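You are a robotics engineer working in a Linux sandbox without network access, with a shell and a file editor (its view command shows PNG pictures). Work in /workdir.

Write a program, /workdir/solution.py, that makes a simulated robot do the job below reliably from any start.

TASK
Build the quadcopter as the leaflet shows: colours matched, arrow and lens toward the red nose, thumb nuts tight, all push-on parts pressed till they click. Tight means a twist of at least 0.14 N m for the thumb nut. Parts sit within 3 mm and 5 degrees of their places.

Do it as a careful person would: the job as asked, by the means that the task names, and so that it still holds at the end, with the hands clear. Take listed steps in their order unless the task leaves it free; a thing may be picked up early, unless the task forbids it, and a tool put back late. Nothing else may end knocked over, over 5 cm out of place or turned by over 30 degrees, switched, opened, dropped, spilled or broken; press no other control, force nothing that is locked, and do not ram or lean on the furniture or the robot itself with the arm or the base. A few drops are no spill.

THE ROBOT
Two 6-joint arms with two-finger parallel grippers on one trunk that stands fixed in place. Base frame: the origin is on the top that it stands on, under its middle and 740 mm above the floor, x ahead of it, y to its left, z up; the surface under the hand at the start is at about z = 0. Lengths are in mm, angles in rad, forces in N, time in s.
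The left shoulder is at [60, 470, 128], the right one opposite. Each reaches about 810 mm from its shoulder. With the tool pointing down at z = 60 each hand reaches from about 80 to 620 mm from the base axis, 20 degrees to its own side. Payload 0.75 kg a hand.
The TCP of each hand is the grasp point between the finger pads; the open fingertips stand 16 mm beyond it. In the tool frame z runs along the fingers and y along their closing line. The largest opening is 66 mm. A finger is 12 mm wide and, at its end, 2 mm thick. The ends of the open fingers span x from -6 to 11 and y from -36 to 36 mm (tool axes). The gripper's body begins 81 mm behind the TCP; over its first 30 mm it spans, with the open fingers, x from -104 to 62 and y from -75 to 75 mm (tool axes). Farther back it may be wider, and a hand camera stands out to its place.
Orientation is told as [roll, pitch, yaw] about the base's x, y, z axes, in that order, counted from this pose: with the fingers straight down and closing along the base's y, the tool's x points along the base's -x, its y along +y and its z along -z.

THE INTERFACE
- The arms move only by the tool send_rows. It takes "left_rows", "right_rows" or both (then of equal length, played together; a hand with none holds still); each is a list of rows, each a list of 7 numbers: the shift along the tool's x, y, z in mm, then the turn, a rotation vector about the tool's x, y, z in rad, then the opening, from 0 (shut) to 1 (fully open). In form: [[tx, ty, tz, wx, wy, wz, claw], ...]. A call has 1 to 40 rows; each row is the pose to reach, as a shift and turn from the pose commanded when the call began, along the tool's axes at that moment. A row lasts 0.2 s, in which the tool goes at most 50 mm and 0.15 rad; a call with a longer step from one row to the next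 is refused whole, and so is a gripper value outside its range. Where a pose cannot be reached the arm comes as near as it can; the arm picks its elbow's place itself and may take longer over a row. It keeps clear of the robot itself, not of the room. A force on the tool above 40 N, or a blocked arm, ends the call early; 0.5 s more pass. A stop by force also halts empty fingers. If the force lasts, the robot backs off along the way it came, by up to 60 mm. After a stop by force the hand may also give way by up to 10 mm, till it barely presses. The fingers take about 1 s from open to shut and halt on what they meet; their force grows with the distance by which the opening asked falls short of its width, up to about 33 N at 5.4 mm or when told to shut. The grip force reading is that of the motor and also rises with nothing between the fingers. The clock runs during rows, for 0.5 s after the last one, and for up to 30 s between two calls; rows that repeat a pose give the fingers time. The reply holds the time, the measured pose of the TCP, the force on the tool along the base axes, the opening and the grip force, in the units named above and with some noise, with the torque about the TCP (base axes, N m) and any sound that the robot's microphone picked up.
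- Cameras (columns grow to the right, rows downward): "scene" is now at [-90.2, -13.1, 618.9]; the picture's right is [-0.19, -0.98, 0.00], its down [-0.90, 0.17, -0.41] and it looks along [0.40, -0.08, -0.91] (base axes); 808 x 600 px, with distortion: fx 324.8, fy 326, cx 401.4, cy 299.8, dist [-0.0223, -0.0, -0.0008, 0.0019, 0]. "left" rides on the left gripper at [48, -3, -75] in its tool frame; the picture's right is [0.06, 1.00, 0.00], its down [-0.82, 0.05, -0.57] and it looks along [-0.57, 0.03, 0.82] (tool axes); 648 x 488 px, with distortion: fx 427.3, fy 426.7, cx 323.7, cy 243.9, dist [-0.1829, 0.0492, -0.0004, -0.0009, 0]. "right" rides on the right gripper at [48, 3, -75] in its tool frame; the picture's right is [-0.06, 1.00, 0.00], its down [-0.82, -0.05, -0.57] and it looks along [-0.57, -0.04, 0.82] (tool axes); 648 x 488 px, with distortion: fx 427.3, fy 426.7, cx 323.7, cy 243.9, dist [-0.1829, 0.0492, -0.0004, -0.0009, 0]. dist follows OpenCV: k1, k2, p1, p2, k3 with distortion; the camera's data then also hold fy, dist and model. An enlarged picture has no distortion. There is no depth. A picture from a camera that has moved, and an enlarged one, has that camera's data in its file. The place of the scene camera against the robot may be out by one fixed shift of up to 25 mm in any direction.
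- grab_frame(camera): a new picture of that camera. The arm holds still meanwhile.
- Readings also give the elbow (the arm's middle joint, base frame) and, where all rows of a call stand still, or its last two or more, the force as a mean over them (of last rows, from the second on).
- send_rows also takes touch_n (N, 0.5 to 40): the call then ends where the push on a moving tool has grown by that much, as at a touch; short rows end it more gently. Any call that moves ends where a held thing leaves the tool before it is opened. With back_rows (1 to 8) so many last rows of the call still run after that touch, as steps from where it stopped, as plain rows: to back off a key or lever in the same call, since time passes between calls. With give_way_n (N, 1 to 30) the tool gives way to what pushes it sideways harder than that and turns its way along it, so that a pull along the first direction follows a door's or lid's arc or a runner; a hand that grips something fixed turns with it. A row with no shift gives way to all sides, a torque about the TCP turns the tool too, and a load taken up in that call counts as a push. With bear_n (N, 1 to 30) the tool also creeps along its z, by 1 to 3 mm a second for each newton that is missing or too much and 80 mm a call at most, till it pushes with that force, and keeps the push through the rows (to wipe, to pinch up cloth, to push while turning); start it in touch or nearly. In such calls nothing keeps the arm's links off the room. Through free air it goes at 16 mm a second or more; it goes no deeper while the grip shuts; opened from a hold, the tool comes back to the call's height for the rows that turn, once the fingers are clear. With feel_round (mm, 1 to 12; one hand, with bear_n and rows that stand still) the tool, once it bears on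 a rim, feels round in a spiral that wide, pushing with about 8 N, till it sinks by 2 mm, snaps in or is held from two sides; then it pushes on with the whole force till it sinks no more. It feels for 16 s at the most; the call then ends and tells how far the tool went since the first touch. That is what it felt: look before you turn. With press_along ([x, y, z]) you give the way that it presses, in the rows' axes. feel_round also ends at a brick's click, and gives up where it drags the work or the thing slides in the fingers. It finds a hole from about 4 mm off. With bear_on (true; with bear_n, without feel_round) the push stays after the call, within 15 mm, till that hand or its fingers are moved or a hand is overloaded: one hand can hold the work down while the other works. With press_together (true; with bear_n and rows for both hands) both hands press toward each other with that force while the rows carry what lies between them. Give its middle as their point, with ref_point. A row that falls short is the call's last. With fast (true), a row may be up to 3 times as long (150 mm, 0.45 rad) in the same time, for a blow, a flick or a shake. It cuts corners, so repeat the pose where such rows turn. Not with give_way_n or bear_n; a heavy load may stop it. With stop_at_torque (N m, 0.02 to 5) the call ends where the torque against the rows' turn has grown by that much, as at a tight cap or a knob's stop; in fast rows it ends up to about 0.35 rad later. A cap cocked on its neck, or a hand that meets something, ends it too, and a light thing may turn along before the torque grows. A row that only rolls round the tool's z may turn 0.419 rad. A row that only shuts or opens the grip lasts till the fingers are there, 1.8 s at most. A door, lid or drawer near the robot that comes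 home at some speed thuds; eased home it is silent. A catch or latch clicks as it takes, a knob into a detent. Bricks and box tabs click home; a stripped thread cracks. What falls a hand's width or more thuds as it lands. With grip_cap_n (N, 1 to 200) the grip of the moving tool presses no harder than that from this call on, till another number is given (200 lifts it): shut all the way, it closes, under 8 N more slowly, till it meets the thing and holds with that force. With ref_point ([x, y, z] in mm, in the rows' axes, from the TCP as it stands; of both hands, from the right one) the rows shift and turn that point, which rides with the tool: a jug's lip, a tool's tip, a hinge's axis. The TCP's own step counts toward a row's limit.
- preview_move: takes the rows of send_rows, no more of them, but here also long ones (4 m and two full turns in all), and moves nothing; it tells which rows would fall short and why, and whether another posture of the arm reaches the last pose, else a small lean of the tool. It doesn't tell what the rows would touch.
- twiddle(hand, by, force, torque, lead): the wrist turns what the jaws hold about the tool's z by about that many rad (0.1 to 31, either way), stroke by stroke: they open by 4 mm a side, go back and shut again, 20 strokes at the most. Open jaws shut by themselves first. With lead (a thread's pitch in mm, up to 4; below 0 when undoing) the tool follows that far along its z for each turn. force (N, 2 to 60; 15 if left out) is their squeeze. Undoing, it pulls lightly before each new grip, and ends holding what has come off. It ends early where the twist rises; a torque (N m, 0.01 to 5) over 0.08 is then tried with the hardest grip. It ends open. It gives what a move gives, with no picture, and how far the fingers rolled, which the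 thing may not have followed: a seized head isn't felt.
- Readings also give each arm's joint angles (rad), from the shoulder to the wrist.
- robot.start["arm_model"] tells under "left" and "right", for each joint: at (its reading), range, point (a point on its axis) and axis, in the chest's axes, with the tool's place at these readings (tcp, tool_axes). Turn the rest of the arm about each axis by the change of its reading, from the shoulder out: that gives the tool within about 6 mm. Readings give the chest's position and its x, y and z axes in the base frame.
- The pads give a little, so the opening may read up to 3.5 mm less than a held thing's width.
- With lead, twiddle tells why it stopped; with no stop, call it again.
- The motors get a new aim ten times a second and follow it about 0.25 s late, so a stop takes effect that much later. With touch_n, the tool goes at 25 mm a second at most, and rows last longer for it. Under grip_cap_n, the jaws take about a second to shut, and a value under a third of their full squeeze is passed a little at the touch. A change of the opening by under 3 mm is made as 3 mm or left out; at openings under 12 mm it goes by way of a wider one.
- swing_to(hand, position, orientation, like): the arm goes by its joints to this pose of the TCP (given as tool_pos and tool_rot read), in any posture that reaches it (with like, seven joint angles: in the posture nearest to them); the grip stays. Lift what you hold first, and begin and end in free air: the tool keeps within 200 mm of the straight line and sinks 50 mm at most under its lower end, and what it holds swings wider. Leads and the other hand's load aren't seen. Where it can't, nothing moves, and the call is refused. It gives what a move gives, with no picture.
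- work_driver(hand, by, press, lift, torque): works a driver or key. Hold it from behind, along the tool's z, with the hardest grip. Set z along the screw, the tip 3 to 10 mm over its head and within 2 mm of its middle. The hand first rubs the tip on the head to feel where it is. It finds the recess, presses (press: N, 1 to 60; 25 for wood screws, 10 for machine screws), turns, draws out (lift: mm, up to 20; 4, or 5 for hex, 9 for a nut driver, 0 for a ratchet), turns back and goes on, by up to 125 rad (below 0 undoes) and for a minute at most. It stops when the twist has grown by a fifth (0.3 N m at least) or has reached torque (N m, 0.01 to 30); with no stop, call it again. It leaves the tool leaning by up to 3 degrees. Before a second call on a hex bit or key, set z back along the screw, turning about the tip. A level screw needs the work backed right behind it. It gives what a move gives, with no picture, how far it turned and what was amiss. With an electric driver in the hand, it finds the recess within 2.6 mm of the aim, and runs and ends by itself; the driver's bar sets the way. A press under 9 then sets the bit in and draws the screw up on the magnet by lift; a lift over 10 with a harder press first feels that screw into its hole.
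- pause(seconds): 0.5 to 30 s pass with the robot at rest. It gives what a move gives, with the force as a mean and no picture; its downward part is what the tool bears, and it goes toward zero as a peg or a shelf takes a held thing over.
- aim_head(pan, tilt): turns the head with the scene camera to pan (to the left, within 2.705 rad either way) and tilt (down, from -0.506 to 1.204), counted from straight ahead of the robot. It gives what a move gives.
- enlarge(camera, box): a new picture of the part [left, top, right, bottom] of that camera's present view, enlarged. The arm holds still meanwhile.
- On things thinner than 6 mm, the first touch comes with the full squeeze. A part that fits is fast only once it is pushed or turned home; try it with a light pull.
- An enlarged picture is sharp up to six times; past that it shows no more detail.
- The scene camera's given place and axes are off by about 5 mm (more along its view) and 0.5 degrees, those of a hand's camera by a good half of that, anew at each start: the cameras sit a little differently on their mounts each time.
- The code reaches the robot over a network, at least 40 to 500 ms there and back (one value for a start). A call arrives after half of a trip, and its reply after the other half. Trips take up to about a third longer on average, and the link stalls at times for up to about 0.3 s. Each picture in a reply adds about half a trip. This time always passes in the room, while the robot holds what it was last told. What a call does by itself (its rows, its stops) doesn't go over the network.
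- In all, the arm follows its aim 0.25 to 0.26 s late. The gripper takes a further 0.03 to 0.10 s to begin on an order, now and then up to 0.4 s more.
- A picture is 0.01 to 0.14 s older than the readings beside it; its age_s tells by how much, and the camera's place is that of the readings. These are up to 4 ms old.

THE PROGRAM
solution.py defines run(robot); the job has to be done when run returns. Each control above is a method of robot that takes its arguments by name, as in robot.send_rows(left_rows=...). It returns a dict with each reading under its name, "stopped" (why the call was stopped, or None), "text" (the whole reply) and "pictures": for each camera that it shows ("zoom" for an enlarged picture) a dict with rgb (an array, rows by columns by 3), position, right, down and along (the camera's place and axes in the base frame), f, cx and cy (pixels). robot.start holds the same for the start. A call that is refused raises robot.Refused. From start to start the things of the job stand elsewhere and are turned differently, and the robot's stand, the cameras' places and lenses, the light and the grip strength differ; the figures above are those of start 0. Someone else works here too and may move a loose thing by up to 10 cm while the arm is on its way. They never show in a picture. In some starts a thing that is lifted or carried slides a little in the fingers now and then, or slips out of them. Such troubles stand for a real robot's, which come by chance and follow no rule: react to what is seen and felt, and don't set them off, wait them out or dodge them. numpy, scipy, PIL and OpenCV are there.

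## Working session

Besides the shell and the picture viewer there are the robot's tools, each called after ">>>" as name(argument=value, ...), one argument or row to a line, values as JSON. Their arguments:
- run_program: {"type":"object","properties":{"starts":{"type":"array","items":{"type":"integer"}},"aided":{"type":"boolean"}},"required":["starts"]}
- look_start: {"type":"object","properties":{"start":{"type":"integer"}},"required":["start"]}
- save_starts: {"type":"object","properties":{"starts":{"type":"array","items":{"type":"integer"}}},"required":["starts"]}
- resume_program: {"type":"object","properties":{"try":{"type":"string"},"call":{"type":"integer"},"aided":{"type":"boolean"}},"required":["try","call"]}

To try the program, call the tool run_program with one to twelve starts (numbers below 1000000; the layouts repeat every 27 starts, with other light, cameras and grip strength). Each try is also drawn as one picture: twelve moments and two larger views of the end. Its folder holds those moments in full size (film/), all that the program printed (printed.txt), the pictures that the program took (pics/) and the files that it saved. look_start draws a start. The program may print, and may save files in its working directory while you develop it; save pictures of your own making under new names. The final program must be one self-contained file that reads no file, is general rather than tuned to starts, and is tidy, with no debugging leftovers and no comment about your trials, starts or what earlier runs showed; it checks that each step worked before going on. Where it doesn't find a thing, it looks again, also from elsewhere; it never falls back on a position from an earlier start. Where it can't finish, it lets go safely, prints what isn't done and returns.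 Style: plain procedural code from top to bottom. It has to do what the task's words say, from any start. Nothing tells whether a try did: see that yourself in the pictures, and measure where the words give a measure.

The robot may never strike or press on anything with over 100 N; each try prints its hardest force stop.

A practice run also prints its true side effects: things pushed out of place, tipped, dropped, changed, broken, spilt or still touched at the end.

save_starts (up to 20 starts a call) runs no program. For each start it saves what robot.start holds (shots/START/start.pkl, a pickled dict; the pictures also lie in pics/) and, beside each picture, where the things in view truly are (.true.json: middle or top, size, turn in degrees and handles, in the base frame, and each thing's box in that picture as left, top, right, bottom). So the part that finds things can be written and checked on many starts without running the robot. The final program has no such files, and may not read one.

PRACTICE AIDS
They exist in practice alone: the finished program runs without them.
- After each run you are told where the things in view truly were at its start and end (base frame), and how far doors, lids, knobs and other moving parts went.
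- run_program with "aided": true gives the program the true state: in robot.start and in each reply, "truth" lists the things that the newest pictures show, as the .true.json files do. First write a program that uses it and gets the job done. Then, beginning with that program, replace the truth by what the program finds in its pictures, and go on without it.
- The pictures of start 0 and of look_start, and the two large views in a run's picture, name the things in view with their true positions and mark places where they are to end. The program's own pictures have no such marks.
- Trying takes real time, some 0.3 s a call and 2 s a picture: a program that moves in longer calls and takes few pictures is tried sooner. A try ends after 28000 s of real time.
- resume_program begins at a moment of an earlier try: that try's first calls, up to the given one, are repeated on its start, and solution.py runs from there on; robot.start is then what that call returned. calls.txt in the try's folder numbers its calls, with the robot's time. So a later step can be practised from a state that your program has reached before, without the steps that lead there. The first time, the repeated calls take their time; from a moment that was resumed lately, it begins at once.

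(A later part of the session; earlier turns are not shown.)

>>> run_program(
  starts=[0,3,4,7,8,11,13,15,17,19,21,24],
  aided=true,
)

```text
start 0: the program ran to its end; ended at 897 s after 582 calls; force stops 0; side effects: none; picture: runs/060_start0/film.png
truly, at the start (base frame, mm): drone body middle [252.0, -108.0, 15.0], turned -107.0 degrees; motor arm middle [131.0, 43.0, 19.0], turned 54.0 degrees; motor arm middle [169.0, 251.0, 19.0], turned 90.0 degrees; motor arm middle [221.0, 121.0, 19.0], turned 78.0 degrees; motor arm middle [259.0, 291.0, 19.0], turned 104.0 degrees; top deck middle [370.0, 213.0, 7.0], turned -177.0 degrees; flight controller middle [220.0, -245.0, 7.0], turned -118.0 degrees; canopy middle [383.0, -108.0, 12.0], turned -154.0 degrees; battery pack middle [219.0, -314.0, 13.0], turned -58.0 degrees; drone camera middle [157.0, -335.0, 11.0], turned 19.0 degrees; antenna middle [221.0, 6.0, 8.0], turned -30.0 degrees; propeller middle [274.0, -598.0, 9.0], turned 107.0 degrees; propeller middle [237.0, -451.0, 9.0], turned 145.0 degrees; propeller middle [331.0, -520.0, 9.0], turned -78.0 degrees; propeller middle [383.0, -410.0, 9.0], turned -158.0 degrees; thumb nut middle [315.0, -226.0, 7.0], turned 107.0 degrees
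truly, at the end (base frame, mm): drone body middle [223.0, 30.0, 15.0], turned 180.0 degrees; motor arm middle [166.0, -44.0, 22.0], turned -134.0 degrees; motor arm middle [281.0, -44.0, 22.0], turned -45.0 degrees; motor arm middle [281.0, 70.0, 22.0], turned 44.0 degrees; motor arm middle [167.0, 71.0, 22.0], turned 134.0 degrees; top deck middle [223.0, -5.0, 24.0], turned 180.0 degrees; flight controller middle [220.0, -245.0, 7.0], turned -118.0 degrees; canopy middle [383.0, -108.0, 12.0], turned -154.0 degrees; battery pack middle [219.0, -314.0, 13.0], turned -58.0 degrees; drone camera middle [157.0, -335.0, 11.0], turned 19.0 degrees; antenna middle [394.0, -201.0, 23.0], turned -179.0 degrees; propeller middle [274.0, -598.0, 9.0], turned 107.0 degrees; propeller middle [237.0, -451.0, 9.0], turned 145.0 degrees; propeller middle [331.0, -520.0, 9.0], turned -78.0 degrees; propeller middle [383.0, -410.0, 9.0], turned -158.0 degrees; thumb nut middle [315.0, -226.0, 7.0], turned 107.0 degrees
arm: dropped on purpose
arm: dropped on purpose
arm: dropped on purpose
The quadcopter is built.

start 3: the program ran to its end; ended at 1134 s after 619 calls; force stops 0; side effects: qc arm1 on the floor; picture: runs/060_start3/film.png
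truly, at the start (base frame, mm): drone body middle [225.0, 38.0, 15.0], turned 42.0 degrees; motor arm middle [202.0, 180.0, 19.0], turned 113.0 degrees; motor arm middle [229.0, 308.0, 19.0], turned 89.0 degrees; motor arm middle [290.0, 207.0, 19.0], turned 72.0 degrees; motor arm middle [324.0, 371.0, 19.0], turned 93.0 degrees; top deck middle [438.0, 190.0, 7.0], turned -147.0 degrees; flight controller middle [489.0, -46.0, 7.0], turned 134.0 degrees; canopy middle [352.0, -90.0, 12.0], turned -158.0 degrees; battery pack middle [398.0, -353.0, 13.0], turned 134.0 degrees; propeller middle [393.0, -264.0, 9.0], turned 124.0 degrees; propeller middle [270.0, -360.0, 9.0], turned -36.0 degrees; propeller middle [398.0, -468.0, 9.0], turned -75.0 degrees; thumb nut middle [284.0, -133.0, 7.0], turned 174.0 degrees; thumb nut middle [341.0, 28.0, 7.0], turned -51.0 degrees; thumb nut middle [560.0, -327.0, 7.0], turned 27.0 degrees; thumb nut middle [345.0, -19.0, 7.0], turned 53.0 degrees
truly, at the end (base frame, mm): drone body middle [215.0, 48.0, 15.0], turned -180.0 degrees; motor arm middle [-732.0, 58.0, -728.0], turned 120.0 degrees; motor arm middle [273.0, -27.0, 22.0], turned -44.0 degrees; motor arm middle [158.0, -27.0, 22.0], turned -135.0 degrees; motor arm middle [158.0, 88.0, 22.0], turned 134.0 degrees; top deck middle [438.0, 190.0, 7.0], turned -147.0 degrees; canopy middle [369.0, -119.0, 12.0], turned -180.0 degrees; battery pack middle [398.0, -353.0, 13.0], turned 134.0 degrees; antenna middle [498.0, 314.0, 8.0], turned -171.0 degrees; propeller middle [393.0, -264.0, 9.0], turned 124.0 degrees; propeller middle [270.0, -360.0, 9.0], turned -36.0 degrees; propeller middle [398.0, -468.0, 9.0], turned -75.0 degrees; thumb nut middle [341.0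, 28.0, 7.0], turned -51.0 degrees; thumb nut middle [560.0, -327.0, 7.0], turned 27.0 degrees; thumb nut middle [345.0, -19.0, 7.0], turned 53.0 degrees
arm: the orange arm slipped out of the fingers
arm: dropped on purpose
arm: dropped on purpose
arm: dropped on purpose
arm: dropped on purpose
arm: the orange arm is not to be seen on the table
arm: the orange arm does not sit right
arm: the orange arm is not to be seen on the table
arm: the orange arm does not sit right
arm: the orange arm is not to be seen on the table
arm: the orange arm does not sit right
arm: the orange arm is not to be seen on the table
arm: the orange arm does not sit right
Not done: arm, deck

start 4: the program ran to its end; ended at 750 s after 585 calls; force stops 0; side effects: none; picture: runs/060_start4/film.png
truly, at the start (base frame, mm): drone body middle [435.0, -99.0, 15.0], turned -33.0 degrees; motor arm middle [153.0, 71.0, 19.0], turned 100.0 degrees; motor arm middle [245.0, 214.0, 19.0], turned 88.0 degrees; motor arm middle [308.0, 98.0, 19.0], turned 87.0 degrees; motor arm middle [347.0, 314.0, 19.0], turned 68.0 degrees; top deck middle [432.0, 123.0, 7.0], turned 148.0 degrees; flight controller middle [314.0, -174.0, 7.0], turned 61.0 degrees; canopy middle [472.0, -307.0, 12.0], turned -77.0 degrees; battery pack middle [198.0, -320.0, 13.0], turned 73.0 degrees; drone camera middle [317.0, -434.0, 11.0], turned -8.0 degrees; antenna middle [585.0, 270.0, 8.0], turned 155.0 degrees; propeller middle [199.0, -132.0, 9.0], turned 30.0 degrees; propeller middle [543.0, -314.0, 9.0], turned 115.0 degrees; propeller middle [278.0, -38.0, 9.0], turned 97.0 degrees; propeller middle [466.0, -533.0, 9.0], turned 3.0 degrees; thumb nut middle [249.0, 46.0, 7.0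], turned -25.0 degrees
truly, at the end (base frame, mm): drone body middle [260.0, 13.0, 15.0], turned 90.0 degrees; motor arm middle [185.0, 70.0, 22.0], turned 137.0 degrees; motor arm middle [186.0, -43.0, 22.0], turned -136.0 degrees; motor arm middle [301.0, -44.0, 22.0], turned -45.0 degrees; motor arm middle [300.0, 71.0, 22.0], turned 45.0 degrees; top deck middle [226.0, 13.0, 24.0], turned 90.0 degrees; flight controller middle [314.0, -174.0, 7.0], turned 61.0 degrees; canopy middle [472.0, -307.0, 12.0], turned -77.0 degrees; battery pack middle [198.0, -320.0, 13.0], turned 73.0 degrees; drone camera middle [317.0, -434.0, 11.0], turned -8.0 degrees; antenna middle [585.0, 270.0, 8.0], turned 155.0 degrees; propeller middle [199.0, -132.0, 9.0], turned 30.0 degrees; propeller middle [543.0, -314.0, 9.0], turned 115.0 degrees; propeller middle [306.0, -281.0, 9.0], turned 0.0 degrees; propeller middle [466.0, -533.0, 9.0], turned 3.0 degrees; thumb nut middle [306.0, 177.0, 7.0], turned -26.0 degrees
arm: dropped on purpose
arm: dropped on purpose
arm: dropped on purpose
arm: the orange arm slipped out of the fingers
deck: dropped on purpose
The quadcopter is built.

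start 7: the program ran to its end; ended at 975 s after 701 calls; force stops 0; side effects: none; picture: runs/060_start7/film.png
truly, at the start (base frame, mm): drone body middle [172.0, 27.0, 15.0], turned 16.0 degrees; motor arm middle [223.0, 246.0, 19.0], turned 63.0 degrees; motor arm middle [250.0, 392.0, 19.0], turned 115.0 degrees; motor arm middle [377.0, 233.0, 19.0], turned 80.0 degrees; motor arm middle [320.0, 399.0, 19.0], turned 99.0 degrees; top deck middle [492.0, 420.0, 7.0], turned 10.0 degrees; flight controller middle [314.0, 143.0, 7.0], turned 159.0 degrees; canopy middle [259.0, -237.0, 12.0], turned -15.0 degrees; battery pack middle [116.0, -178.0, 13.0], turned 101.0 degrees; antenna middle [456.0, 231.0, 8.0], turned -147.0 degrees; propeller middle [645.0, -300.0, 9.0], turned 146.0 degrees; propeller middle [243.0, -348.0, 9.0], turned 21.0 degrees; propeller middle [381.0, -319.0, 9.0], turned -34.0 degrees; thumb nut middle [353.0, -10.0, 7.0], turned 145.0 degrees; thumb nut middle [463.0, -180.0, 7.0], turned 43.0 degrees; quadcopter leaflet middle [628.0, 8.0, 133.0], turned -84.0 degrees
truly, at the end (base frame, mm): drone body middle [239.0, 27.0, 15.0], turned 165.0 degrees; motor arm middle [164.0, -30.0, 22.0], turned -150.0 degrees; motor arm middle [193.0, 81.0, 22.0], turned 121.0 degrees; motor arm middle [304.0, 52.0, 22.0], turned 31.0 degrees; motor arm middle [276.0, -59.0, 22.0], turned -58.0 degrees; top deck middle [230.0, -7.0, 24.0], turned 165.0 degrees; canopy middle [259.0, -237.0, 12.0], turned -15.0 degrees; battery pack middle [116.0, -178.0, 13.0], turned 101.0 degrees; propeller middle [368.0, -200.0, 9.0], turned 3.0 degrees; propeller middle [645.0, -300.0, 9.0], turned 146.0 degrees; propeller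 middle [243.0, -348.0, 9.0], turned 21.0 degrees; propeller middle [381.0, -319.0, 9.0], turned -34.0 degrees; thumb nut middle [219.0, -131.0, 7.0], turned -45.0 degrees; thumb nut middle [463.0, -180.0, 7.0], turned 43.0 degrees
arm: dropped on purpose
arm: dropped on purpose
arm: dropped on purpose
arm: the purple arm slipped out of the fingers
arm: the purple arm slipped out of the fingers
arm: dropped on purpose
deck: dropped on purpose
The quadcopter is built.

start 8: the program ran to its end; ended at 732 s after 442 calls; force stops 0; side effects: none; picture: runs/060_start8/film.png
truly, at the start (base frame, mm): drone body middle [189.0, 25.0, 15.0], turned -93.0 degrees; motor arm middle [177.0, 257.0, 19.0], turned 84.0 degrees; motor arm middle [199.0, 407.0, 19.0], turned 98.0 degrees; motor arm middle [455.0, 222.0, 19.0], turned 50.0 degrees; motor arm middle [269.0, 420.0, 19.0], turned 99.0 degrees; top deck middle [525.0, 410.0, 7.0], turned -6.0 degrees; flight controller middle [474.0, 112.0, 7.0], turned -173.0 degrees; canopy middle [465.0, -127.0, 12.0], turned 131.0 degrees; battery pack middle [425.0, -448.0, 13.0], turned 92.0 degrees; drone camera middle [279.0, -310.0, 11.0], turned 38.0 degrees; propeller middle [425.0, -37.0, 9.0], turned 130.0 degrees; propeller middle [309.0, -218.0, 9.0], turned 119.0 degrees; propeller middle [398.0, -322.0, 9.0], turned -50.0 degrees; thumb nut middle [587.0, -278.0, 7.0], turned 103.0 degrees; thumb nut middle [333.0, -52.0, 7.0], turned 107.0 degrees; thumb nut middle [445.0, -201.0, 7.0], turned -175.0 degrees
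truly, at the end (base frame, mm): drone body middle [191.0, 22.0, 15.0], turned -92.0 degrees; motor arm middle [154.0, 80.0, 22.0], turned 133.0 degrees; motor arm middle [268.0, 77.0, 22.0], turned 42.0 degrees; motor arm middle [263.0, -38.0, 22.0], turned -47.0 degrees; motor arm middle [148.0, -33.0, 22.0], turned -139.0 degrees; top deck middle [226.0, 21.0, 24.0], turned -92.0 degrees; flight controller middle [474.0, 112.0, 7.0], turned -173.0 degrees; canopy middle [465.0, -127.0, 12.0], turned 131.0 degrees; battery pack middle [425.0, -448.0, 13.0], turned 92.0 degrees; antenna middle [258.0, 155.0, 8.0], turned -2.0 degrees; propeller middle [425.0, -37.0, 9.0], turned 130.0 degrees; propeller middle [309.0, -218.0, 9.0], turned 119.0 degrees; propeller middle [398.0, -322.0, 9.0], turned -50.0 degrees; thumb nut middle [347.0, -157.0, 7.0], turned 116.0 degrees; thumb nut middle [445.0, -201.0, 7.0], turned -175.0 degrees
arm: dropped on purpose
deck: dropped on purpose
The quadcopter is built.

start 11: the program ran to its end; ended at 747 s after 414 calls; force stops 0; side effects: qc arm2 is still touched; picture: runs/060_start11/film.png
truly, at the start (base frame, mm): drone body middle [330.0, 53.0, 15.0], turned -8.0 degrees; motor arm middle [252.0, 207.0, 19.0], turned 61.0 degrees; motor arm middle [261.0, 336.0, 19.0], turned 89.0 degrees; motor arm middle [321.0, 246.0, 19.0], turned 88.0 degrees; motor arm middle [308.0, 373.0, 19.0], turned 93.0 degrees; top deck middle [489.0, 295.0, 7.0], turned 94.0 degrees; flight controller middle [415.0, -397.0, 7.0], turned 18.0 degrees; canopy middle [326.0, -61.0, 12.0], turned -101.0 degrees; battery pack middle [408.0, -108.0, 13.0], turned -49.0 degrees; drone camera middle [217.0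, -98.0, 11.0], turned -17.0 degrees; propeller middle [288.0, -185.0, 9.0], turned 176.0 degrees; propeller middle [405.0, -287.0, 9.0], turned 45.0 degrees; propeller middle [547.0, -335.0, 9.0], turned -55.0 degrees; propeller middle [491.0, -454.0, 9.0], turned 61.0 degrees; thumb nut middle [40.0, -250.0, 7.0], turned 123.0 degrees; thumb nut middle [305.0, -235.0, 7.0], turned -11.0 degrees
truly, at the end (base frame, mm): drone body middle [254.0, 19.0, 15.0], turned 91.0 degrees; motor arm middle [243.0, 176.0, 12.0], turned 40.0 degrees; motor arm middle [222.0, -20.0, 242.0], turned -136.0 degrees; motor arm middle [179.0, 74.0, 22.0], turned 136.0 degrees; motor arm middle [294.0, 77.0, 22.0], turned 45.0 degrees; top deck middle [489.0, 295.0, 7.0], turned 94.0 degrees; flight controller middle [415.0, -397.0, 7.0], turned 18.0 degrees; canopy middle [154.0, -176.0, 12.0], turned -179.0 degrees; battery pack middle [408.0, -108.0, 13.0], turned -49.0 degrees; drone camera middle [217.0, -98.0, 11.0], turned -17.0 degrees; propeller middle [288.0, -185.0, 9.0], turned 176.0 degrees; propeller middle [405.0, -287.0, 9.0], turned 45.0 degrees; propeller middle [547.0, -335.0, 9.0], turned -55.0 degrees; propeller middle [491.0, -454.0, 9.0], turned 61.0 degrees; thumb nut middle [40.0, -250.0, 7.0], turned 123.0 degrees; quadcopter leaflet middle [630.0, -7.0, 133.0], turned -93.0 degrees
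arm: dropped on purpose
arm: dropped on purpose
arm: dropped on purpose
arm: the purple arm cannot reach its seat as it is held
arm: no place is found to lay down the purple arm
arm: no place is found to lay down the purple arm
arm: no place is found to lay down the purple arm
arm: no place is found to lay down the purple arm
arm: no place is found to lay down the purple arm
arm: no place is found to lay down the purple arm
arm: no place is found to lay down the purple arm
no place is found to lay down the purple arm
Not done: arm, arm, deck

start 13: the program ran to its end; ended at 916 s after 634 calls; force stops 0; side effects: none; picture: runs/060_start13/film.png
truly, at the start (base frame, mm): drone body middle [148.0, -54.0, 15.0], turned 143.0 degrees; motor arm middle [196.0, 131.0, 19.0], turned 76.0 degrees; motor arm middle [164.0, 293.0, 19.0], turned 99.0 degrees; motor arm middle [300.0, 155.0, 19.0], turned 86.0 degrees; motor arm middle [216.0, 247.0, 19.0], turned 88.0 degrees; top deck middle [438.0, 162.0, 7.0], turned 40.0 degrees; flight controller middle [430.0, 9.0, 7.0], turned 19.0 degrees; canopy middle [371.0, -164.0, 12.0], turned -56.0 degrees; battery pack middle [516.0, -478.0, 13.0], turned 41.0 degrees; drone camera middle [298.0, -397.0, 11.0], turned 116.0 degrees; antenna middle [313.0, 335.0, 8.0], turned -38.0 degrees; propeller middle [385.0, -282.0, 9.0], turned 7.0 degrees; propeller middle [407.0, -377.0, 9.0], turned 167.0 degrees; propeller middle [364.0, 2.0, 9.0], turned 111.0 degrees; thumb nut middle [317.0, -459.0, 7.0], turned -59.0 degrees; thumb nut middle [254.0, -301.0, 7.0], turned -90.0 degrees
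truly, at the end (base frame, mm): drone body middle [227.0, -34.0, 15.0], turned -3.0 degrees; motor arm middle [288.0, 37.0, 22.0], turned 41.0 degrees; motor arm middle [174.0, 43.0, 22.0], turned 133.0 degrees; motor arm middle [168.0, -70.0, 22.0], turned -138.0 degrees; motor arm middle [283.0, -76.0, 22.0], turned -46.0 degrees; top deck middle [229.0, 0.0, 24.0], turned -3.0 degrees; flight controller middle [430.0, 9.0, 7.0], turned 19.0 degrees; canopy middle [371.0, -164.0, 12.0], turned -56.0 degrees; battery pack middle [516.0, -478.0, 13.0], turned 41.0 degrees; drone camera middle [298.0, -397.0, 11.0], turned 116.0 degrees; antenna middle [313.0, 335.0, 8.0], turned -38.0 degrees; propeller middle [385.0, -282.0, 9.0], turned 7.0 degrees; propeller middle [407.0, -377.0, 9.0], turned 167.0 degrees; propeller middle [459.0, 294.0, 9.0], turned 44.0 degrees; propeller middle [227.0, -451.0, 9.0], turned 81.0 degrees; thumb nut middle [317.0, -459.0, 7.0], turned -59.0 degrees
arm: dropped on purpose
arm: dropped on purpose
arm: dropped on purpose
deck: dropped on purpose
The quadcopter is built.

start 15: the program ran to its end; ended at 803 s after 625 calls; force stops 0; side effects: none; picture: runs/060_start15/film.png
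truly, at the start (base frame, mm): drone body middle [131.0, -94.0, 15.0], turned -109.0 degrees; motor arm middle [202.0, 263.0, 19.0], turned 126.0 degrees; motor arm middle [220.0, 380.0, 19.0], turned 71.0 degrees; motor arm middle [293.0, 241.0, 19.0], turned 101.0 degrees; motor arm middle [295.0, 400.0, 19.0], turned 86.0 degrees; top deck middle [460.0, 356.0, 7.0], turned -168.0 degrees; flight controller middle [256.0, 52.0, 7.0], turned 178.0 degrees; canopy middle [415.0, -113.0, 12.0], turned -41.0 degrees; battery pack middle [184.0, 13.0, 13.0], turned 128.0 degrees; drone camera middle [268.0, -105.0, 11.0], turned 64.0 degrees; propeller middle [402.0, 1.0, 9.0], turned -180.0 degrees; propeller middle [322.0, -500.0, 9.0], turned -165.0 degrees; propeller middle [337.0, 117.0, 9.0], turned 30.0 degrees; propeller middle [262.0, -442.0, 9.0], turned -163.0 degrees; thumb nut middle [296.0, -205.0, 7.0], turned -8.0 degrees; thumb nut middle [257.0, -273.0, 7.0], turned 63.0 degrees
truly, at the end (base frame, mm): drone body middle [222.0, 37.0, 15.0], turned 179.0 degrees; motor arm middle [280.0, 75.0, 22.0], turned 43.0 degrees; motor arm middle [164.0, 77.0, 22.0], turned 137.0 degrees; motor arm middle [163.0, -37.0, 22.0], turned -135.0 degrees; motor arm middle [278.0, -38.0, 22.0], turned -45.0 degrees; top deck middle [222.0, 3.0, 24.0], turned 179.0 degrees; flight controller middle [132.0, 203.0, 7.0], turned 90.0 degrees; canopy middle [415.0, -113.0, 12.0], turned -41.0 degrees; battery pack middle [234.0, -175.0, 13.0], turned 91.0 degrees; antenna middle [110.0, -200.0, 8.0], turned -94.0 degrees; propeller middle [402.0, 1.0, 9.0], turned -180.0 degrees; propeller middle [322.0, -500.0, 9.0], turned -165.0 degrees; propeller middle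 [414.0, 180.0, 9.0], turned 0.0 degrees; propeller middle [262.0, -442.0, 9.0], turned -163.0 degrees; thumb nut middle [396.0, -284.0, 7.0], turned -110.0 degrees
arm: dropped on purpose
arm: dropped on purpose
arm: dropped on purpose
arm: dropped on purpose
deck: dropped on purpose
The quadcopter is built.

start 17: the program ran to its end; ended at 991 s after 686 calls; force stops 0; side effects: none; picture: runs/060_start17/film.png
truly, at the start (base frame, mm): drone body middle [439.0, 195.0, 15.0], turned -105.0 degrees; motor arm middle [166.0, 174.0, 19.0], turned 116.0 degrees; motor arm middle [217.0, 384.0, 19.0], turned 113.0 degrees; motor arm middle [282.0, 244.0, 19.0], turned 107.0 degrees; motor arm middle [359.0, 335.0, 19.0], turned 87.0 degrees; top deck middle [480.0, 370.0, 7.0], turned 54.0 degrees; flight controller middle [308.0, 50.0, 7.0], turned -35.0 degrees; canopy middle [241.0, -155.0, 12.0], turned -42.0 degrees; battery pack middle [352.0, -322.0, 13.0], turned -118.0 degrees; drone camera middle [433.0, -464.0, 11.0], turned 156.0 degrees; antenna middle [266.0, 125.0, 8.0], turned 13.0 degrees; propeller middle [226.0, -262.0, 9.0], turned 62.0 degrees; propeller middle [151.0, -98.0, 9.0], turned 132.0 degrees; propeller middle [387.0, -95.0, 9.0], turned 178.0 degrees; propeller middle [353.0, -57.0, 9.0], turned 6.0 degrees; thumb nut middle [435.0, 28.0, 7.0], turned 11.0 degrees
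truly, at the end (base frame, mm): drone body middle [265.0, -18.0, 15.0], turned 91.0 degrees; motor arm middle [306.0, -75.0, 22.0], turned -44.0 degrees; motor arm middle [305.0, 39.0, 22.0], turned 45.0 degrees; motor arm middle [191.0, 38.0, 22.0], turned 134.0 degrees; motor arm middle [192.0, -77.0, 22.0], turned -134.0 degrees; top deck middle [231.0, -18.0, 24.0], turned 91.0 degrees; flight controller middle [212.0, 237.0, 7.0], turned 90.0 degrees; canopy middle [241.0, -155.0, 12.0], turned -42.0 degrees; battery pack middle [352.0, -322.0, 13.0], turned -118.0 degrees; drone camera middle [433.0, -464.0, 11.0], turned 156.0 degrees; antenna middle [266.0, 125.0, 8.0], turned 13.0 degrees; propeller middle [226.0, -262.0, 9.0], turned 62.0 degrees; propeller middle [391.0, -399.0, 9.0], turned 0.0 degrees; propeller middle [392.0, -220.0, 9.0], turned 179.0 degrees; propeller middle [450.0, -300.0, 9.0], turned 180.0 degrees; thumb nut middle [435.0, 28.0, 7.0], turned 11.0 degrees
arm: the purple propeller is not where it was
arm: dropped on purpose
arm: dropped on purpose
arm: dropped on purpose
deck: dropped on purpose
The quadcopter is built.

start 19: the program ran to its end; ended at 957 s after 697 calls; force stops 0; side effects: none; picture: runs/060_start19/film.png
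truly, at the start (base frame, mm): drone body middle [371.0, 103.0, 15.0], turned -163.0 degrees; motor arm middle [96.0, 129.0, 19.0], turned 110.0 degrees; motor arm middle [217.0, 307.0, 19.0], turned 92.0 degrees; motor arm middle [217.0, 110.0, 19.0], turned 107.0 degrees; motor arm middle [304.0, 357.0, 19.0], turned 118.0 degrees; top deck middle [55.0, 279.0, 7.0], turned -4.0 degrees; flight controller middle [252.0, 19.0, 7.0], turned 166.0 degrees; canopy middle [279.0, -180.0, 12.0], turned 37.0 degrees; battery pack middle [268.0, -351.0, 13.0], turned -50.0 degrees; drone camera middle [150.0, 10.0, 11.0], turned -72.0 degrees; antenna middle [334.0, 251.0, 8.0], turned -154.0 degrees; propeller middle [411.0, -64.0, 9.0], turned -154.0 degrees; propeller middle [426.0, -387.0, 9.0], turned -175.0 degrees; propeller middle [27.0, -230.0, 9.0], turned 77.0 degrees; propeller middle [447.0, -306.0, 9.0], turned -147.0 degrees; thumb nut middle [92.0, -84.0, 7.0], turned 65.0 degrees
truly, at the end (base frame, mm): drone body middle [262.0, 5.0, 15.0], turned 76.0 degrees; motor arm middle [289.0, -60.0, 22.0], turned -57.0 degrees; motor arm middle [176.0, -32.0, 22.0], turned -149.0 degrees; motor arm middle [203.0, 78.0, 22.0], turned 123.0 degrees; motor arm middle [315.0, 51.0, 22.0], turned 31.0 degrees; top deck middle [228.0, 14.0, 24.0], turned 76.0 degrees; flight controller middle [290.0, 178.0, 7.0], turned 90.0 degrees; canopy middle [279.0, -180.0, 12.0], turned 37.0 degrees; battery pack middle [268.0, -351.0, 13.0], turned -50.0 degrees; drone camera middle [151.0, 198.0, 11.0], turned 90.0 degrees; antenna middle [334.0, 251.0, 8.0], turned -154.0 degrees; propeller middle [411.0, -64.0, 9.0], turned -154.0 degrees; propeller middle [426.0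, -387.0, 9.0], turned -175.0 degrees; propeller middle [27.0, -230.0, 9.0], turned 77.0 degrees; propeller middle [447.0, -306.0, 9.0], turned -147.0 degrees; thumb nut middle [92.0, -84.0, 7.0], turned 65.0 degrees
arm: dropped on purpose
arm: dropped on purpose
arm: dropped on purpose
arm: the orange arm leans on something
arm: dropped on purpose
deck: dropped on purpose
The quadcopter is built.

start 21: the program ran to its end; ended at 803 s after 426 calls; force stops 0; side effects: qc arm4 is still touched; picture: runs/060_start21/film.png
truly, at the start (base frame, mm): drone body middle [231.0, 57.0, 15.0], turned -65.0 degrees; motor arm middle [75.0, 118.0, 19.0], turned 127.0 degrees; motor arm middle [170.0, 308.0, 19.0], turned 105.0 degrees; motor arm middle [336.0, 226.0, 19.0], turned 92.0 degrees; motor arm middle [302.0, 370.0, 19.0], turned 108.0 degrees; top deck middle [450.0, 440.0, 7.0], turned 44.0 degrees; flight controller middle [237.0, -144.0, 7.0], turned -104.0 degrees; canopy middle [53.0, -271.0, 12.0], turned -38.0 degrees; battery pack middle [277.0, -397.0, 13.0], turned -110.0 degrees; drone camera middle [271.0, -227.0, 11.0], turned 156.0 degrees; propeller middle [535.0, -323.0, 9.0], turned 104.0 degrees; propeller middle [375.0, -48.0, 9.0], turned 47.0 degrees; propeller middle [367.0, 81.0, 9.0], turned 130.0 degrees; propeller middle [435.0, -459.0, 9.0], turned 64.0 degrees; thumb nut middle [301.0, -311.0, 7.0], turned -3.0 degrees; thumb nut middle [340.0, -260.0, 7.0], turned -66.0 degrees
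truly, at the end (base frame, mm): drone body middle [217.0, -43.0, 15.0], turned -15.0 degrees; motor arm middle [292.0, 13.0, 22.0], turned 27.0 degrees; motor arm middle [263.0, -95.0, 22.0], turned -58.0 degrees; motor arm middle [289.0, 181.0, 12.0], turned 5.0 degrees; motor arm middle [312.0, 509.0, 230.0], turned -83.0 degrees; top deck middle [450.0, 440.0, 7.0], turned 44.0 degrees; flight controller middle [114.0, -177.0, 7.0], turned 90.0 degrees; canopy middle [53.0, -271.0, 12.0], turned -38.0 degrees; battery pack middle [277.0, -397.0, 13.0], turned -110.0 degrees; drone camera middle [271.0, -227.0, 11.0], turned 156.0 degrees; antenna middle [477.0, 311.0, 8.0], turned 42.0 degrees; propeller middle [535.0, -323.0, 9.0], turned 104.0 degrees; propeller middle [435.0, -459.0, 9.0], turned 64.0 degrees; thumb nut middle [301.0, -311.0, 7.0], turned -3.0 degrees; thumb nut middle [340.0, -260.0, 7.0], turned -66.0 degrees
arm: the controller is not where it was
arm: dropped on purpose
arm: dropped on purpose
arm: dropped on purpose
arm: the fingers missed the purple arm
arm: the purple arm is not where it was
arm: the purple arm lies otherwise than it did
arm: the purple arm lies otherwise than it did
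arm: the purple arm lies otherwise than it did
arm: the fingers missed the purple arm
arm: the purple arm is not where it was
arm: the fingers missed the purple arm
Not done: arm, arm, deck

start 24: the program ran to its end; ended at 800 s after 595 calls; force stops 0; side effects: none; picture: runs/060_start24/film.png
truly, at the start (base frame, mm): drone body middle [267.0, 87.0, 15.0], turned 66.0 degrees; motor arm middle [197.0, 217.0, 19.0], turned 91.0 degrees; motor arm middle [199.0, 364.0, 19.0], turned 69.0 degrees; motor arm middle [290.0, 304.0, 19.0], turned 110.0 degrees; motor arm middle [245.0, 474.0, 19.0], turned 117.0 degrees; top deck middle [406.0, 298.0, 7.0], turned -13.0 degrees; flight controller middle [104.0, 65.0, 7.0], turned 62.0 degrees; canopy middle [56.0, -295.0, 12.0], turned 52.0 degrees; battery pack middle [410.0, 127.0, 13.0], turned 87.0 degrees; drone camera middle [483.0, -283.0, 11.0], turned -166.0 degrees; antenna middle [304.0, 207.0, 8.0], turned -174.0 degrees; propeller middle [298.0, -160.0, 9.0], turned -127.0 degrees; propeller middle [292.0, -380.0, 9.0], turned 45.0 degrees; propeller middle [386.0, -290.0, 9.0], turned -78.0 degrees; propeller middle [401.0, -31.0, 9.0], turned 173.0 degrees; thumb nut middle [419.0, -166.0, 7.0], turned 92.0 degrees
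truly, at the end (base frame, mm): drone body middle [220.0, 31.0, 15.0], turned -180.0 degrees; motor arm middle [163.0, -44.0, 22.0], turned -134.0 degrees; motor arm middle [162.0, 70.0, 22.0], turned 136.0 degrees; motor arm middle [278.0, 70.0, 22.0], turned 43.0 degrees; motor arm middle [278.0, -44.0, 22.0], turned -46.0 degrees; top deck middle [220.0, -4.0, 24.0], turned 180.0 degrees; flight controller middle [112.0, 198.0, 7.0], turned 135.0 degrees; canopy middle [56.0, -295.0, 12.0], turned 52.0 degrees; battery pack middle [410.0, 127.0, 13.0], turned 87.0 degrees; drone camera middle [483.0, -283.0, 11.0], turned -166.0 degrees; antenna middle [261.0, 148.0, 8.0], turned -166.0 degrees; propeller middle [341.0, -238.0, 9.0], turned -136.0 degrees; propeller middle [292.0, -380.0, 9.0], turned 45.0 degrees; propeller middle [386.0, -290.0, 9.0], turned -78.0 degrees; propeller middle [401.0, -31.0, 9.0], turned 173.0 degrees; thumb nut middle [419.0, -166.0, 7.0], turned 92.0 degrees
arm: the orange propeller is not where it was
arm: dropped on purpose
arm: dropped on purpose
arm: dropped on purpose
deck: dropped on purpose
The quadcopter is built.
```

```bash
cd /workdir/dev; g(){ grep -h '=====\|SETBACK\|TEXT\|closed\|grip \|####\|STOP' ../runs/$1/dbg.txt | awk -F'[][]' -v a=$2 -v b=$3 '$2>=a && $2<=b' | cut -c1-170; }; grep -n 'SETBACK' ../runs/060_start11/dbg.txt | head -5; g 060_start11 340 415 | head -30; echo;  grep -n 'SETBACK' ../runs/060_start21/dbg.txt | head -5 | tail -2; g 060_start21 300 430 | head -50; echo; g 060_start3 400 470 | head -20
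```

```text
44:[135] SETBACK arm 0 dropped on purpose
92:[212] SETBACK arm 1 dropped on purpose
156:[311] SETBACK arm 2 dropped on purpose
206:[398] SETBACK arm 2 the purple arm cannot reach its seat as it is held
208:[400] SETBACK arm 2 no place is found to lay down the purple arm
[340] grip purple arm q 0.69 1 change [-0.08  0.16  1.87  0.12 -1.38 -0.07] open 8.3
[342] grip purple arm q 0.62 1 change [-0.16  0.03  1.14 -0.02 -1.05  0.04] open 8.3
[351] ===== carry purple arm 1.1 left [332.81 280.07  11.14] [332.97 277.03] pinch x 62.0 False
[365] closed 24.5 33.5 [ 0.26 -0.07 -0.25  0.34  0.43 -0.06]
[368] grip purple arm q 0.87 1 change [ 0.42  0.16 -0.55  0.19  0.13  0.35] open 24.5
[371] grip purple arm q 0.67 1 change [ 0.09 -0.02 -0.09 -0.19 -0.4  -0.04] open 24.5
[381] ===== fetch purple arm 2 3.7 left lean 0.0 [313.4  297.38  18.94]
[393] closed 16.9 33.2 [-0.33 -0.19  0.37 -0.02  0.24 -0.16]
[396] grip purple arm q 0.37 15 change [ -1.42   0.04  -5.53   0.05 -43.75   0.33] open 16.9
[398] grip purple arm q 0.59 1 change [-0.15 -0.02  0.02 -0.02  0.83 -0.11] open 16.6
[398] SETBACK arm 2 the purple arm cannot reach its seat as it is held
[400] SETBACK arm 2 no place is found to lay down the purple arm
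[402] SETBACK arm 2 no place is found to lay down the purple arm
[404] SETBACK arm 2 no place is found to lay down the purple arm
[406] SETBACK arm 2 no place is found to lay down the purple arm
[408] SETBACK arm 2 no place is found to lay down the purple arm
[410] SETBACK arm 2 no place is found to lay down the purple arm
[412] SETBACK arm 2 no place is found to lay down the purple arm

143:[293] SETBACK arm 2 dropped on purpose
169:[345] SETBACK arm 2 the fingers missed the purple arm
[315] closed 8.6 33.0 [ 0.09 -0.49  0.12 -0.54 -0.02  0.08]
[318] grip orange arm q 0.71 1 change [ 0.04  0.27  1.2   0.02  2.75 -0.4 ] open 8.6
[321] grip orange arm q 0.58 1 change [ 0.18 -0.14 -0.06  0.02  1.02  0.21] open 8.6
[331] ===== carry purple arm 0.7 left [396.1  266.3   21.57] [370.   247.51] pinch x 62.0 False
[345] closed 8.6 32.5 [-0.01  0.23 -0.25 -0.12 -0.21 -0.12]
[345] SETBACK arm 2 the fingers missed the purple arm
[348] ===== carry purple arm 1.2 left [394.93 265.67  23.28] [347.03 257.03] pinch x 62.0 False
[356] SETBACK arm 2 the purple arm is not where it was
[373] ===== carry purple arm 1.8 left [389.11 267.88  20.84] [350.   247.51] pinch x 62.0 False
[376] SETBACK arm 2 the purple arm lies otherwise than it did
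[376] ===== carry purple arm 0.9 left [384.15 258.68  11.78] [372.97 257.03] pinch x 62.0 False
[379] SETBACK arm 2 the purple arm lies otherwise than it did
[381] ===== carry purple arm 0.9 left [386.23 267.61  11.78] [372.97 257.03] pinch x 62.0 False
[385] SETBACK arm 2 the purple arm lies otherwise than it did
[387] ===== carry purple arm 2.2 left [391.26 266.35  20.9 ] [350.   247.51] pinch x 62.0 False
[400] closed 8.4 32.8 [ 0.01 -0.07  0.96  0.   -0.08 -0.01]
[400] SETBACK arm 2 the fingers missed the purple arm
[403] ===== carry purple arm 4.0 left [389.91 266.58  22.49] [327.03 257.03] pinch x 62.0 False
[407] SETBACK arm 2 the purple arm is not where it was
[411] ===== carry purple arm 4.1 left [383.1  269.1   20.41] [372.97 257.03] pinch x 62.0 False
[425] closed 8.6 32.3 [ 0.21  0.55 -0.6   0.2   0.28 -0.13]
[425] SETBACK arm 2 the fingers missed the purple arm

[407] ===== fetch orange arm 3 1.4 left lean 9.74 [149.45 238.64  18.99]
[420] closed 16.8 32.8 [ 0.46  0.73  0.35 -0.16  0.22 -0.14]
[423] grip orange arm q 0.88 1 change [ 0.32  0.27  0.11 -0.15  0.26 -0.55] open 16.8
[425] send_rows TEXT None ['heard: thud']
[426] send_rows TEXT None ['heard: thud, thud']
[426] ##### DROPPED orange arm [185.4  257.55 147.99]
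[426] SETBACK arm 3 dropped on purpose
[463] SETBACK arm 3 the orange arm is not to be seen on the table
[468] SETBACK arm 3 the orange arm does not sit right
```

```bash
cd /workdir/dev && wc -l src.py && cat mk.sh && cat x20.py && cat dbg.py | head -80
```

```text
2305 src.py
#!/bin/bash
# dev build: mk.sh main.py [resume checkpoint]
cd /workdir/dev
cat src.py dbg.py > ../solution.py
echo "RESUME = '$2'" >> ../solution.py
cat $1 >> ../solution.py
cat >> ../solution.py <<'E2'
_run = run
def run(robot):
    try: _run(robot)
    except Exception as e:
        import traceback; say(traceback.format_exc()); print('EXCEPTION', repr(e)[:200])
E2
python -m py_compile ../solution.py && rm -rf ../__pycache__
def run(robot):
    robot = Proxy(robot)
    if RESUME:
        w = restore(robot, RESUME)
        if 'setback' in RESUME:
            try: recover(w)
            except Setback as e: say('SETBACK in first recover', e); recover(w)
    else:
        w = new_world(robot)
    build(w)
    finish(w)
import pickle, time, os
np.set_printoptions(precision=2, suppress=True, linewidth=200)
DBG = dict(calls=0, n=0, f=None, t0=time.time())
def say(*a):
    if DBG['f'] is None: DBG['f'] = open('dbg.txt', 'w')
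    print(f"[{DBG['calls']}]", *[np.round(x, 2) if isinstance(x, (float, np.floating)) else x for x in a], file=DBG['f'], flush=True)
class Proxy:
    def __init__(s, r): s.r = r; s.start = r.start; s.Refused = r.Refused
    def __getattr__(s, name):
        f = getattr(s.r, name)
        def call(**k):
            DBG['calls'] += 1
            out = f(**k)
            if out.get('truth'): DBG['truth'] = out['truth']
            if name not in ('grab_frame', 'enlarge'):
                import re
                odd = [l for l in out['text'].split('\n') if not re.match(r'(time|stops so far|left_|right_|chest|head pan|truth|every row|left joints allow|right joints allow)', l) and l.strip()]
                if odd or out['stopped']: say(name, 'TEXT', out['stopped'], odd)
                if out['stopped'] and 'torque' not in out['stopped'] and 'twist' not in out['stopped']:
                    h = 'left' if 'left_rows' in k else 'right'
                    say('   STOP', h, out[h + '_tool_pos'], out[h + '_tool_rot'], out[h + '_wrist_force'], out[h + '_joint angles'], 'rows', len(k.get(h + '_rows', [])))
            return out
        return call
def note(*a):
    if DBG.get('g') is None: DBG['g'] = open('moves.txt', 'w')
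    print(f"[{DBG['calls']}]", *[np.round(x, 2) if isinstance(x, (float, np.floating)) else x for x in a], file=DBG['g'], flush=True)
def dbg_reply(w, hand, reply, expected):
    import sys
    note(sys._getframe(2).f_code.co_name, sys._getframe(3).f_code.co_name, hand[0], 'tip', apply(true_tool(w, hand), TIP), 'dq', np.round((joint_reading(w, hand) - expected) * 1000, 0), 'F', reply[hand + '_wrist_force'], 'T', reply[hand + '_ft_torque'], 'open', reply[hand + '_opening'])
def dbg_pic(shot, tag, things=()):
    ims = []
    for pic in shot['pics']:
        I = np.ascontiguousarray(np.clip(pic['rgb'], 0, 255).astype(np.uint8)[:, :, ::-1])
        V = inv(shot['camera'])
        for k, (solids, T) in enumerate(things):
            r = outline(pic, solids, V @ T, [(s, V @ t) for j, (s, t) in enumerate(things) if j != k] + [(shot['jaws'], V @ shot['tool'])], 7)
            for q in to_pixels(pic, r['rays']): cv2.circle(I, (int(round(q[0] * 4)), int(round(q[1] * 4))), 4, ((255, 255, 0), (255, 0, 255), (0, 255, 255))[k % 3], -1, cv2.LINE_AA, 2)
        ims.append(cv2.resize(I, (648, 488), interpolation=cv2.INTER_AREA))
    cv2.imwrite(f"d{DBG['calls']:04d}_{tag}.jpg", np.hstack(ims), [cv2.IMWRITE_JPEG_QUALITY, 85])
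def checkpoint(w, tag):
    say('CHECKPOINT', tag, 'cpu', round(time.process_time()), 'real', round(time.time() - DBG['t0']))
    pickle.dump((DBG['calls'], {k: ({a: b for a, b in v.items() if a not in ('pictures', 'truth')} if k == 'reply' else v) for k, v in w.items() if k not in ('robot', 'lens')}), open(f"ck{DBG['calls']:04d}_{tag}.pkl", 'wb'))
def restore(robot, path):
    DBG['calls'], w = pickle.load(open(path, 'rb')); w['robot'] = robot
    w['lens'] = {h: picture(robot.r.grab_frame(camera=h)['pictures'][h]) for h in HANDS}; DBG['calls'] += 2
    return w
def deg(step): return np.r_[step[:3], np.degrees(step[3:])]
def dump(w, shot, tag):
    s = dict(shot, pics=[dict(p, rgb=p['rgb'].astype(np.uint8)) for p in shot['pics']])
    pickle.dump((s, {k: v for k, v in w.items() if k not in ('robot', 'lens', 'reply')}), open(f"s{DBG['calls']:04d}_{tag}.pkl", 'wb'))
def truth_near(p, kind, r=70):
    names = dict(arm='motor arm', nut='thumb nut', camera='drone camera', deck='top deck', controller='flight controller', battery='battery pack')
    return [(t['centre'], 'tilt', t.get('tilt')) for t in DBG.get('truth', []) if t['name'] == names.get(kind, kind) and norm(np.array(t['centre'])[:2] - p[:2]) < r]
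```

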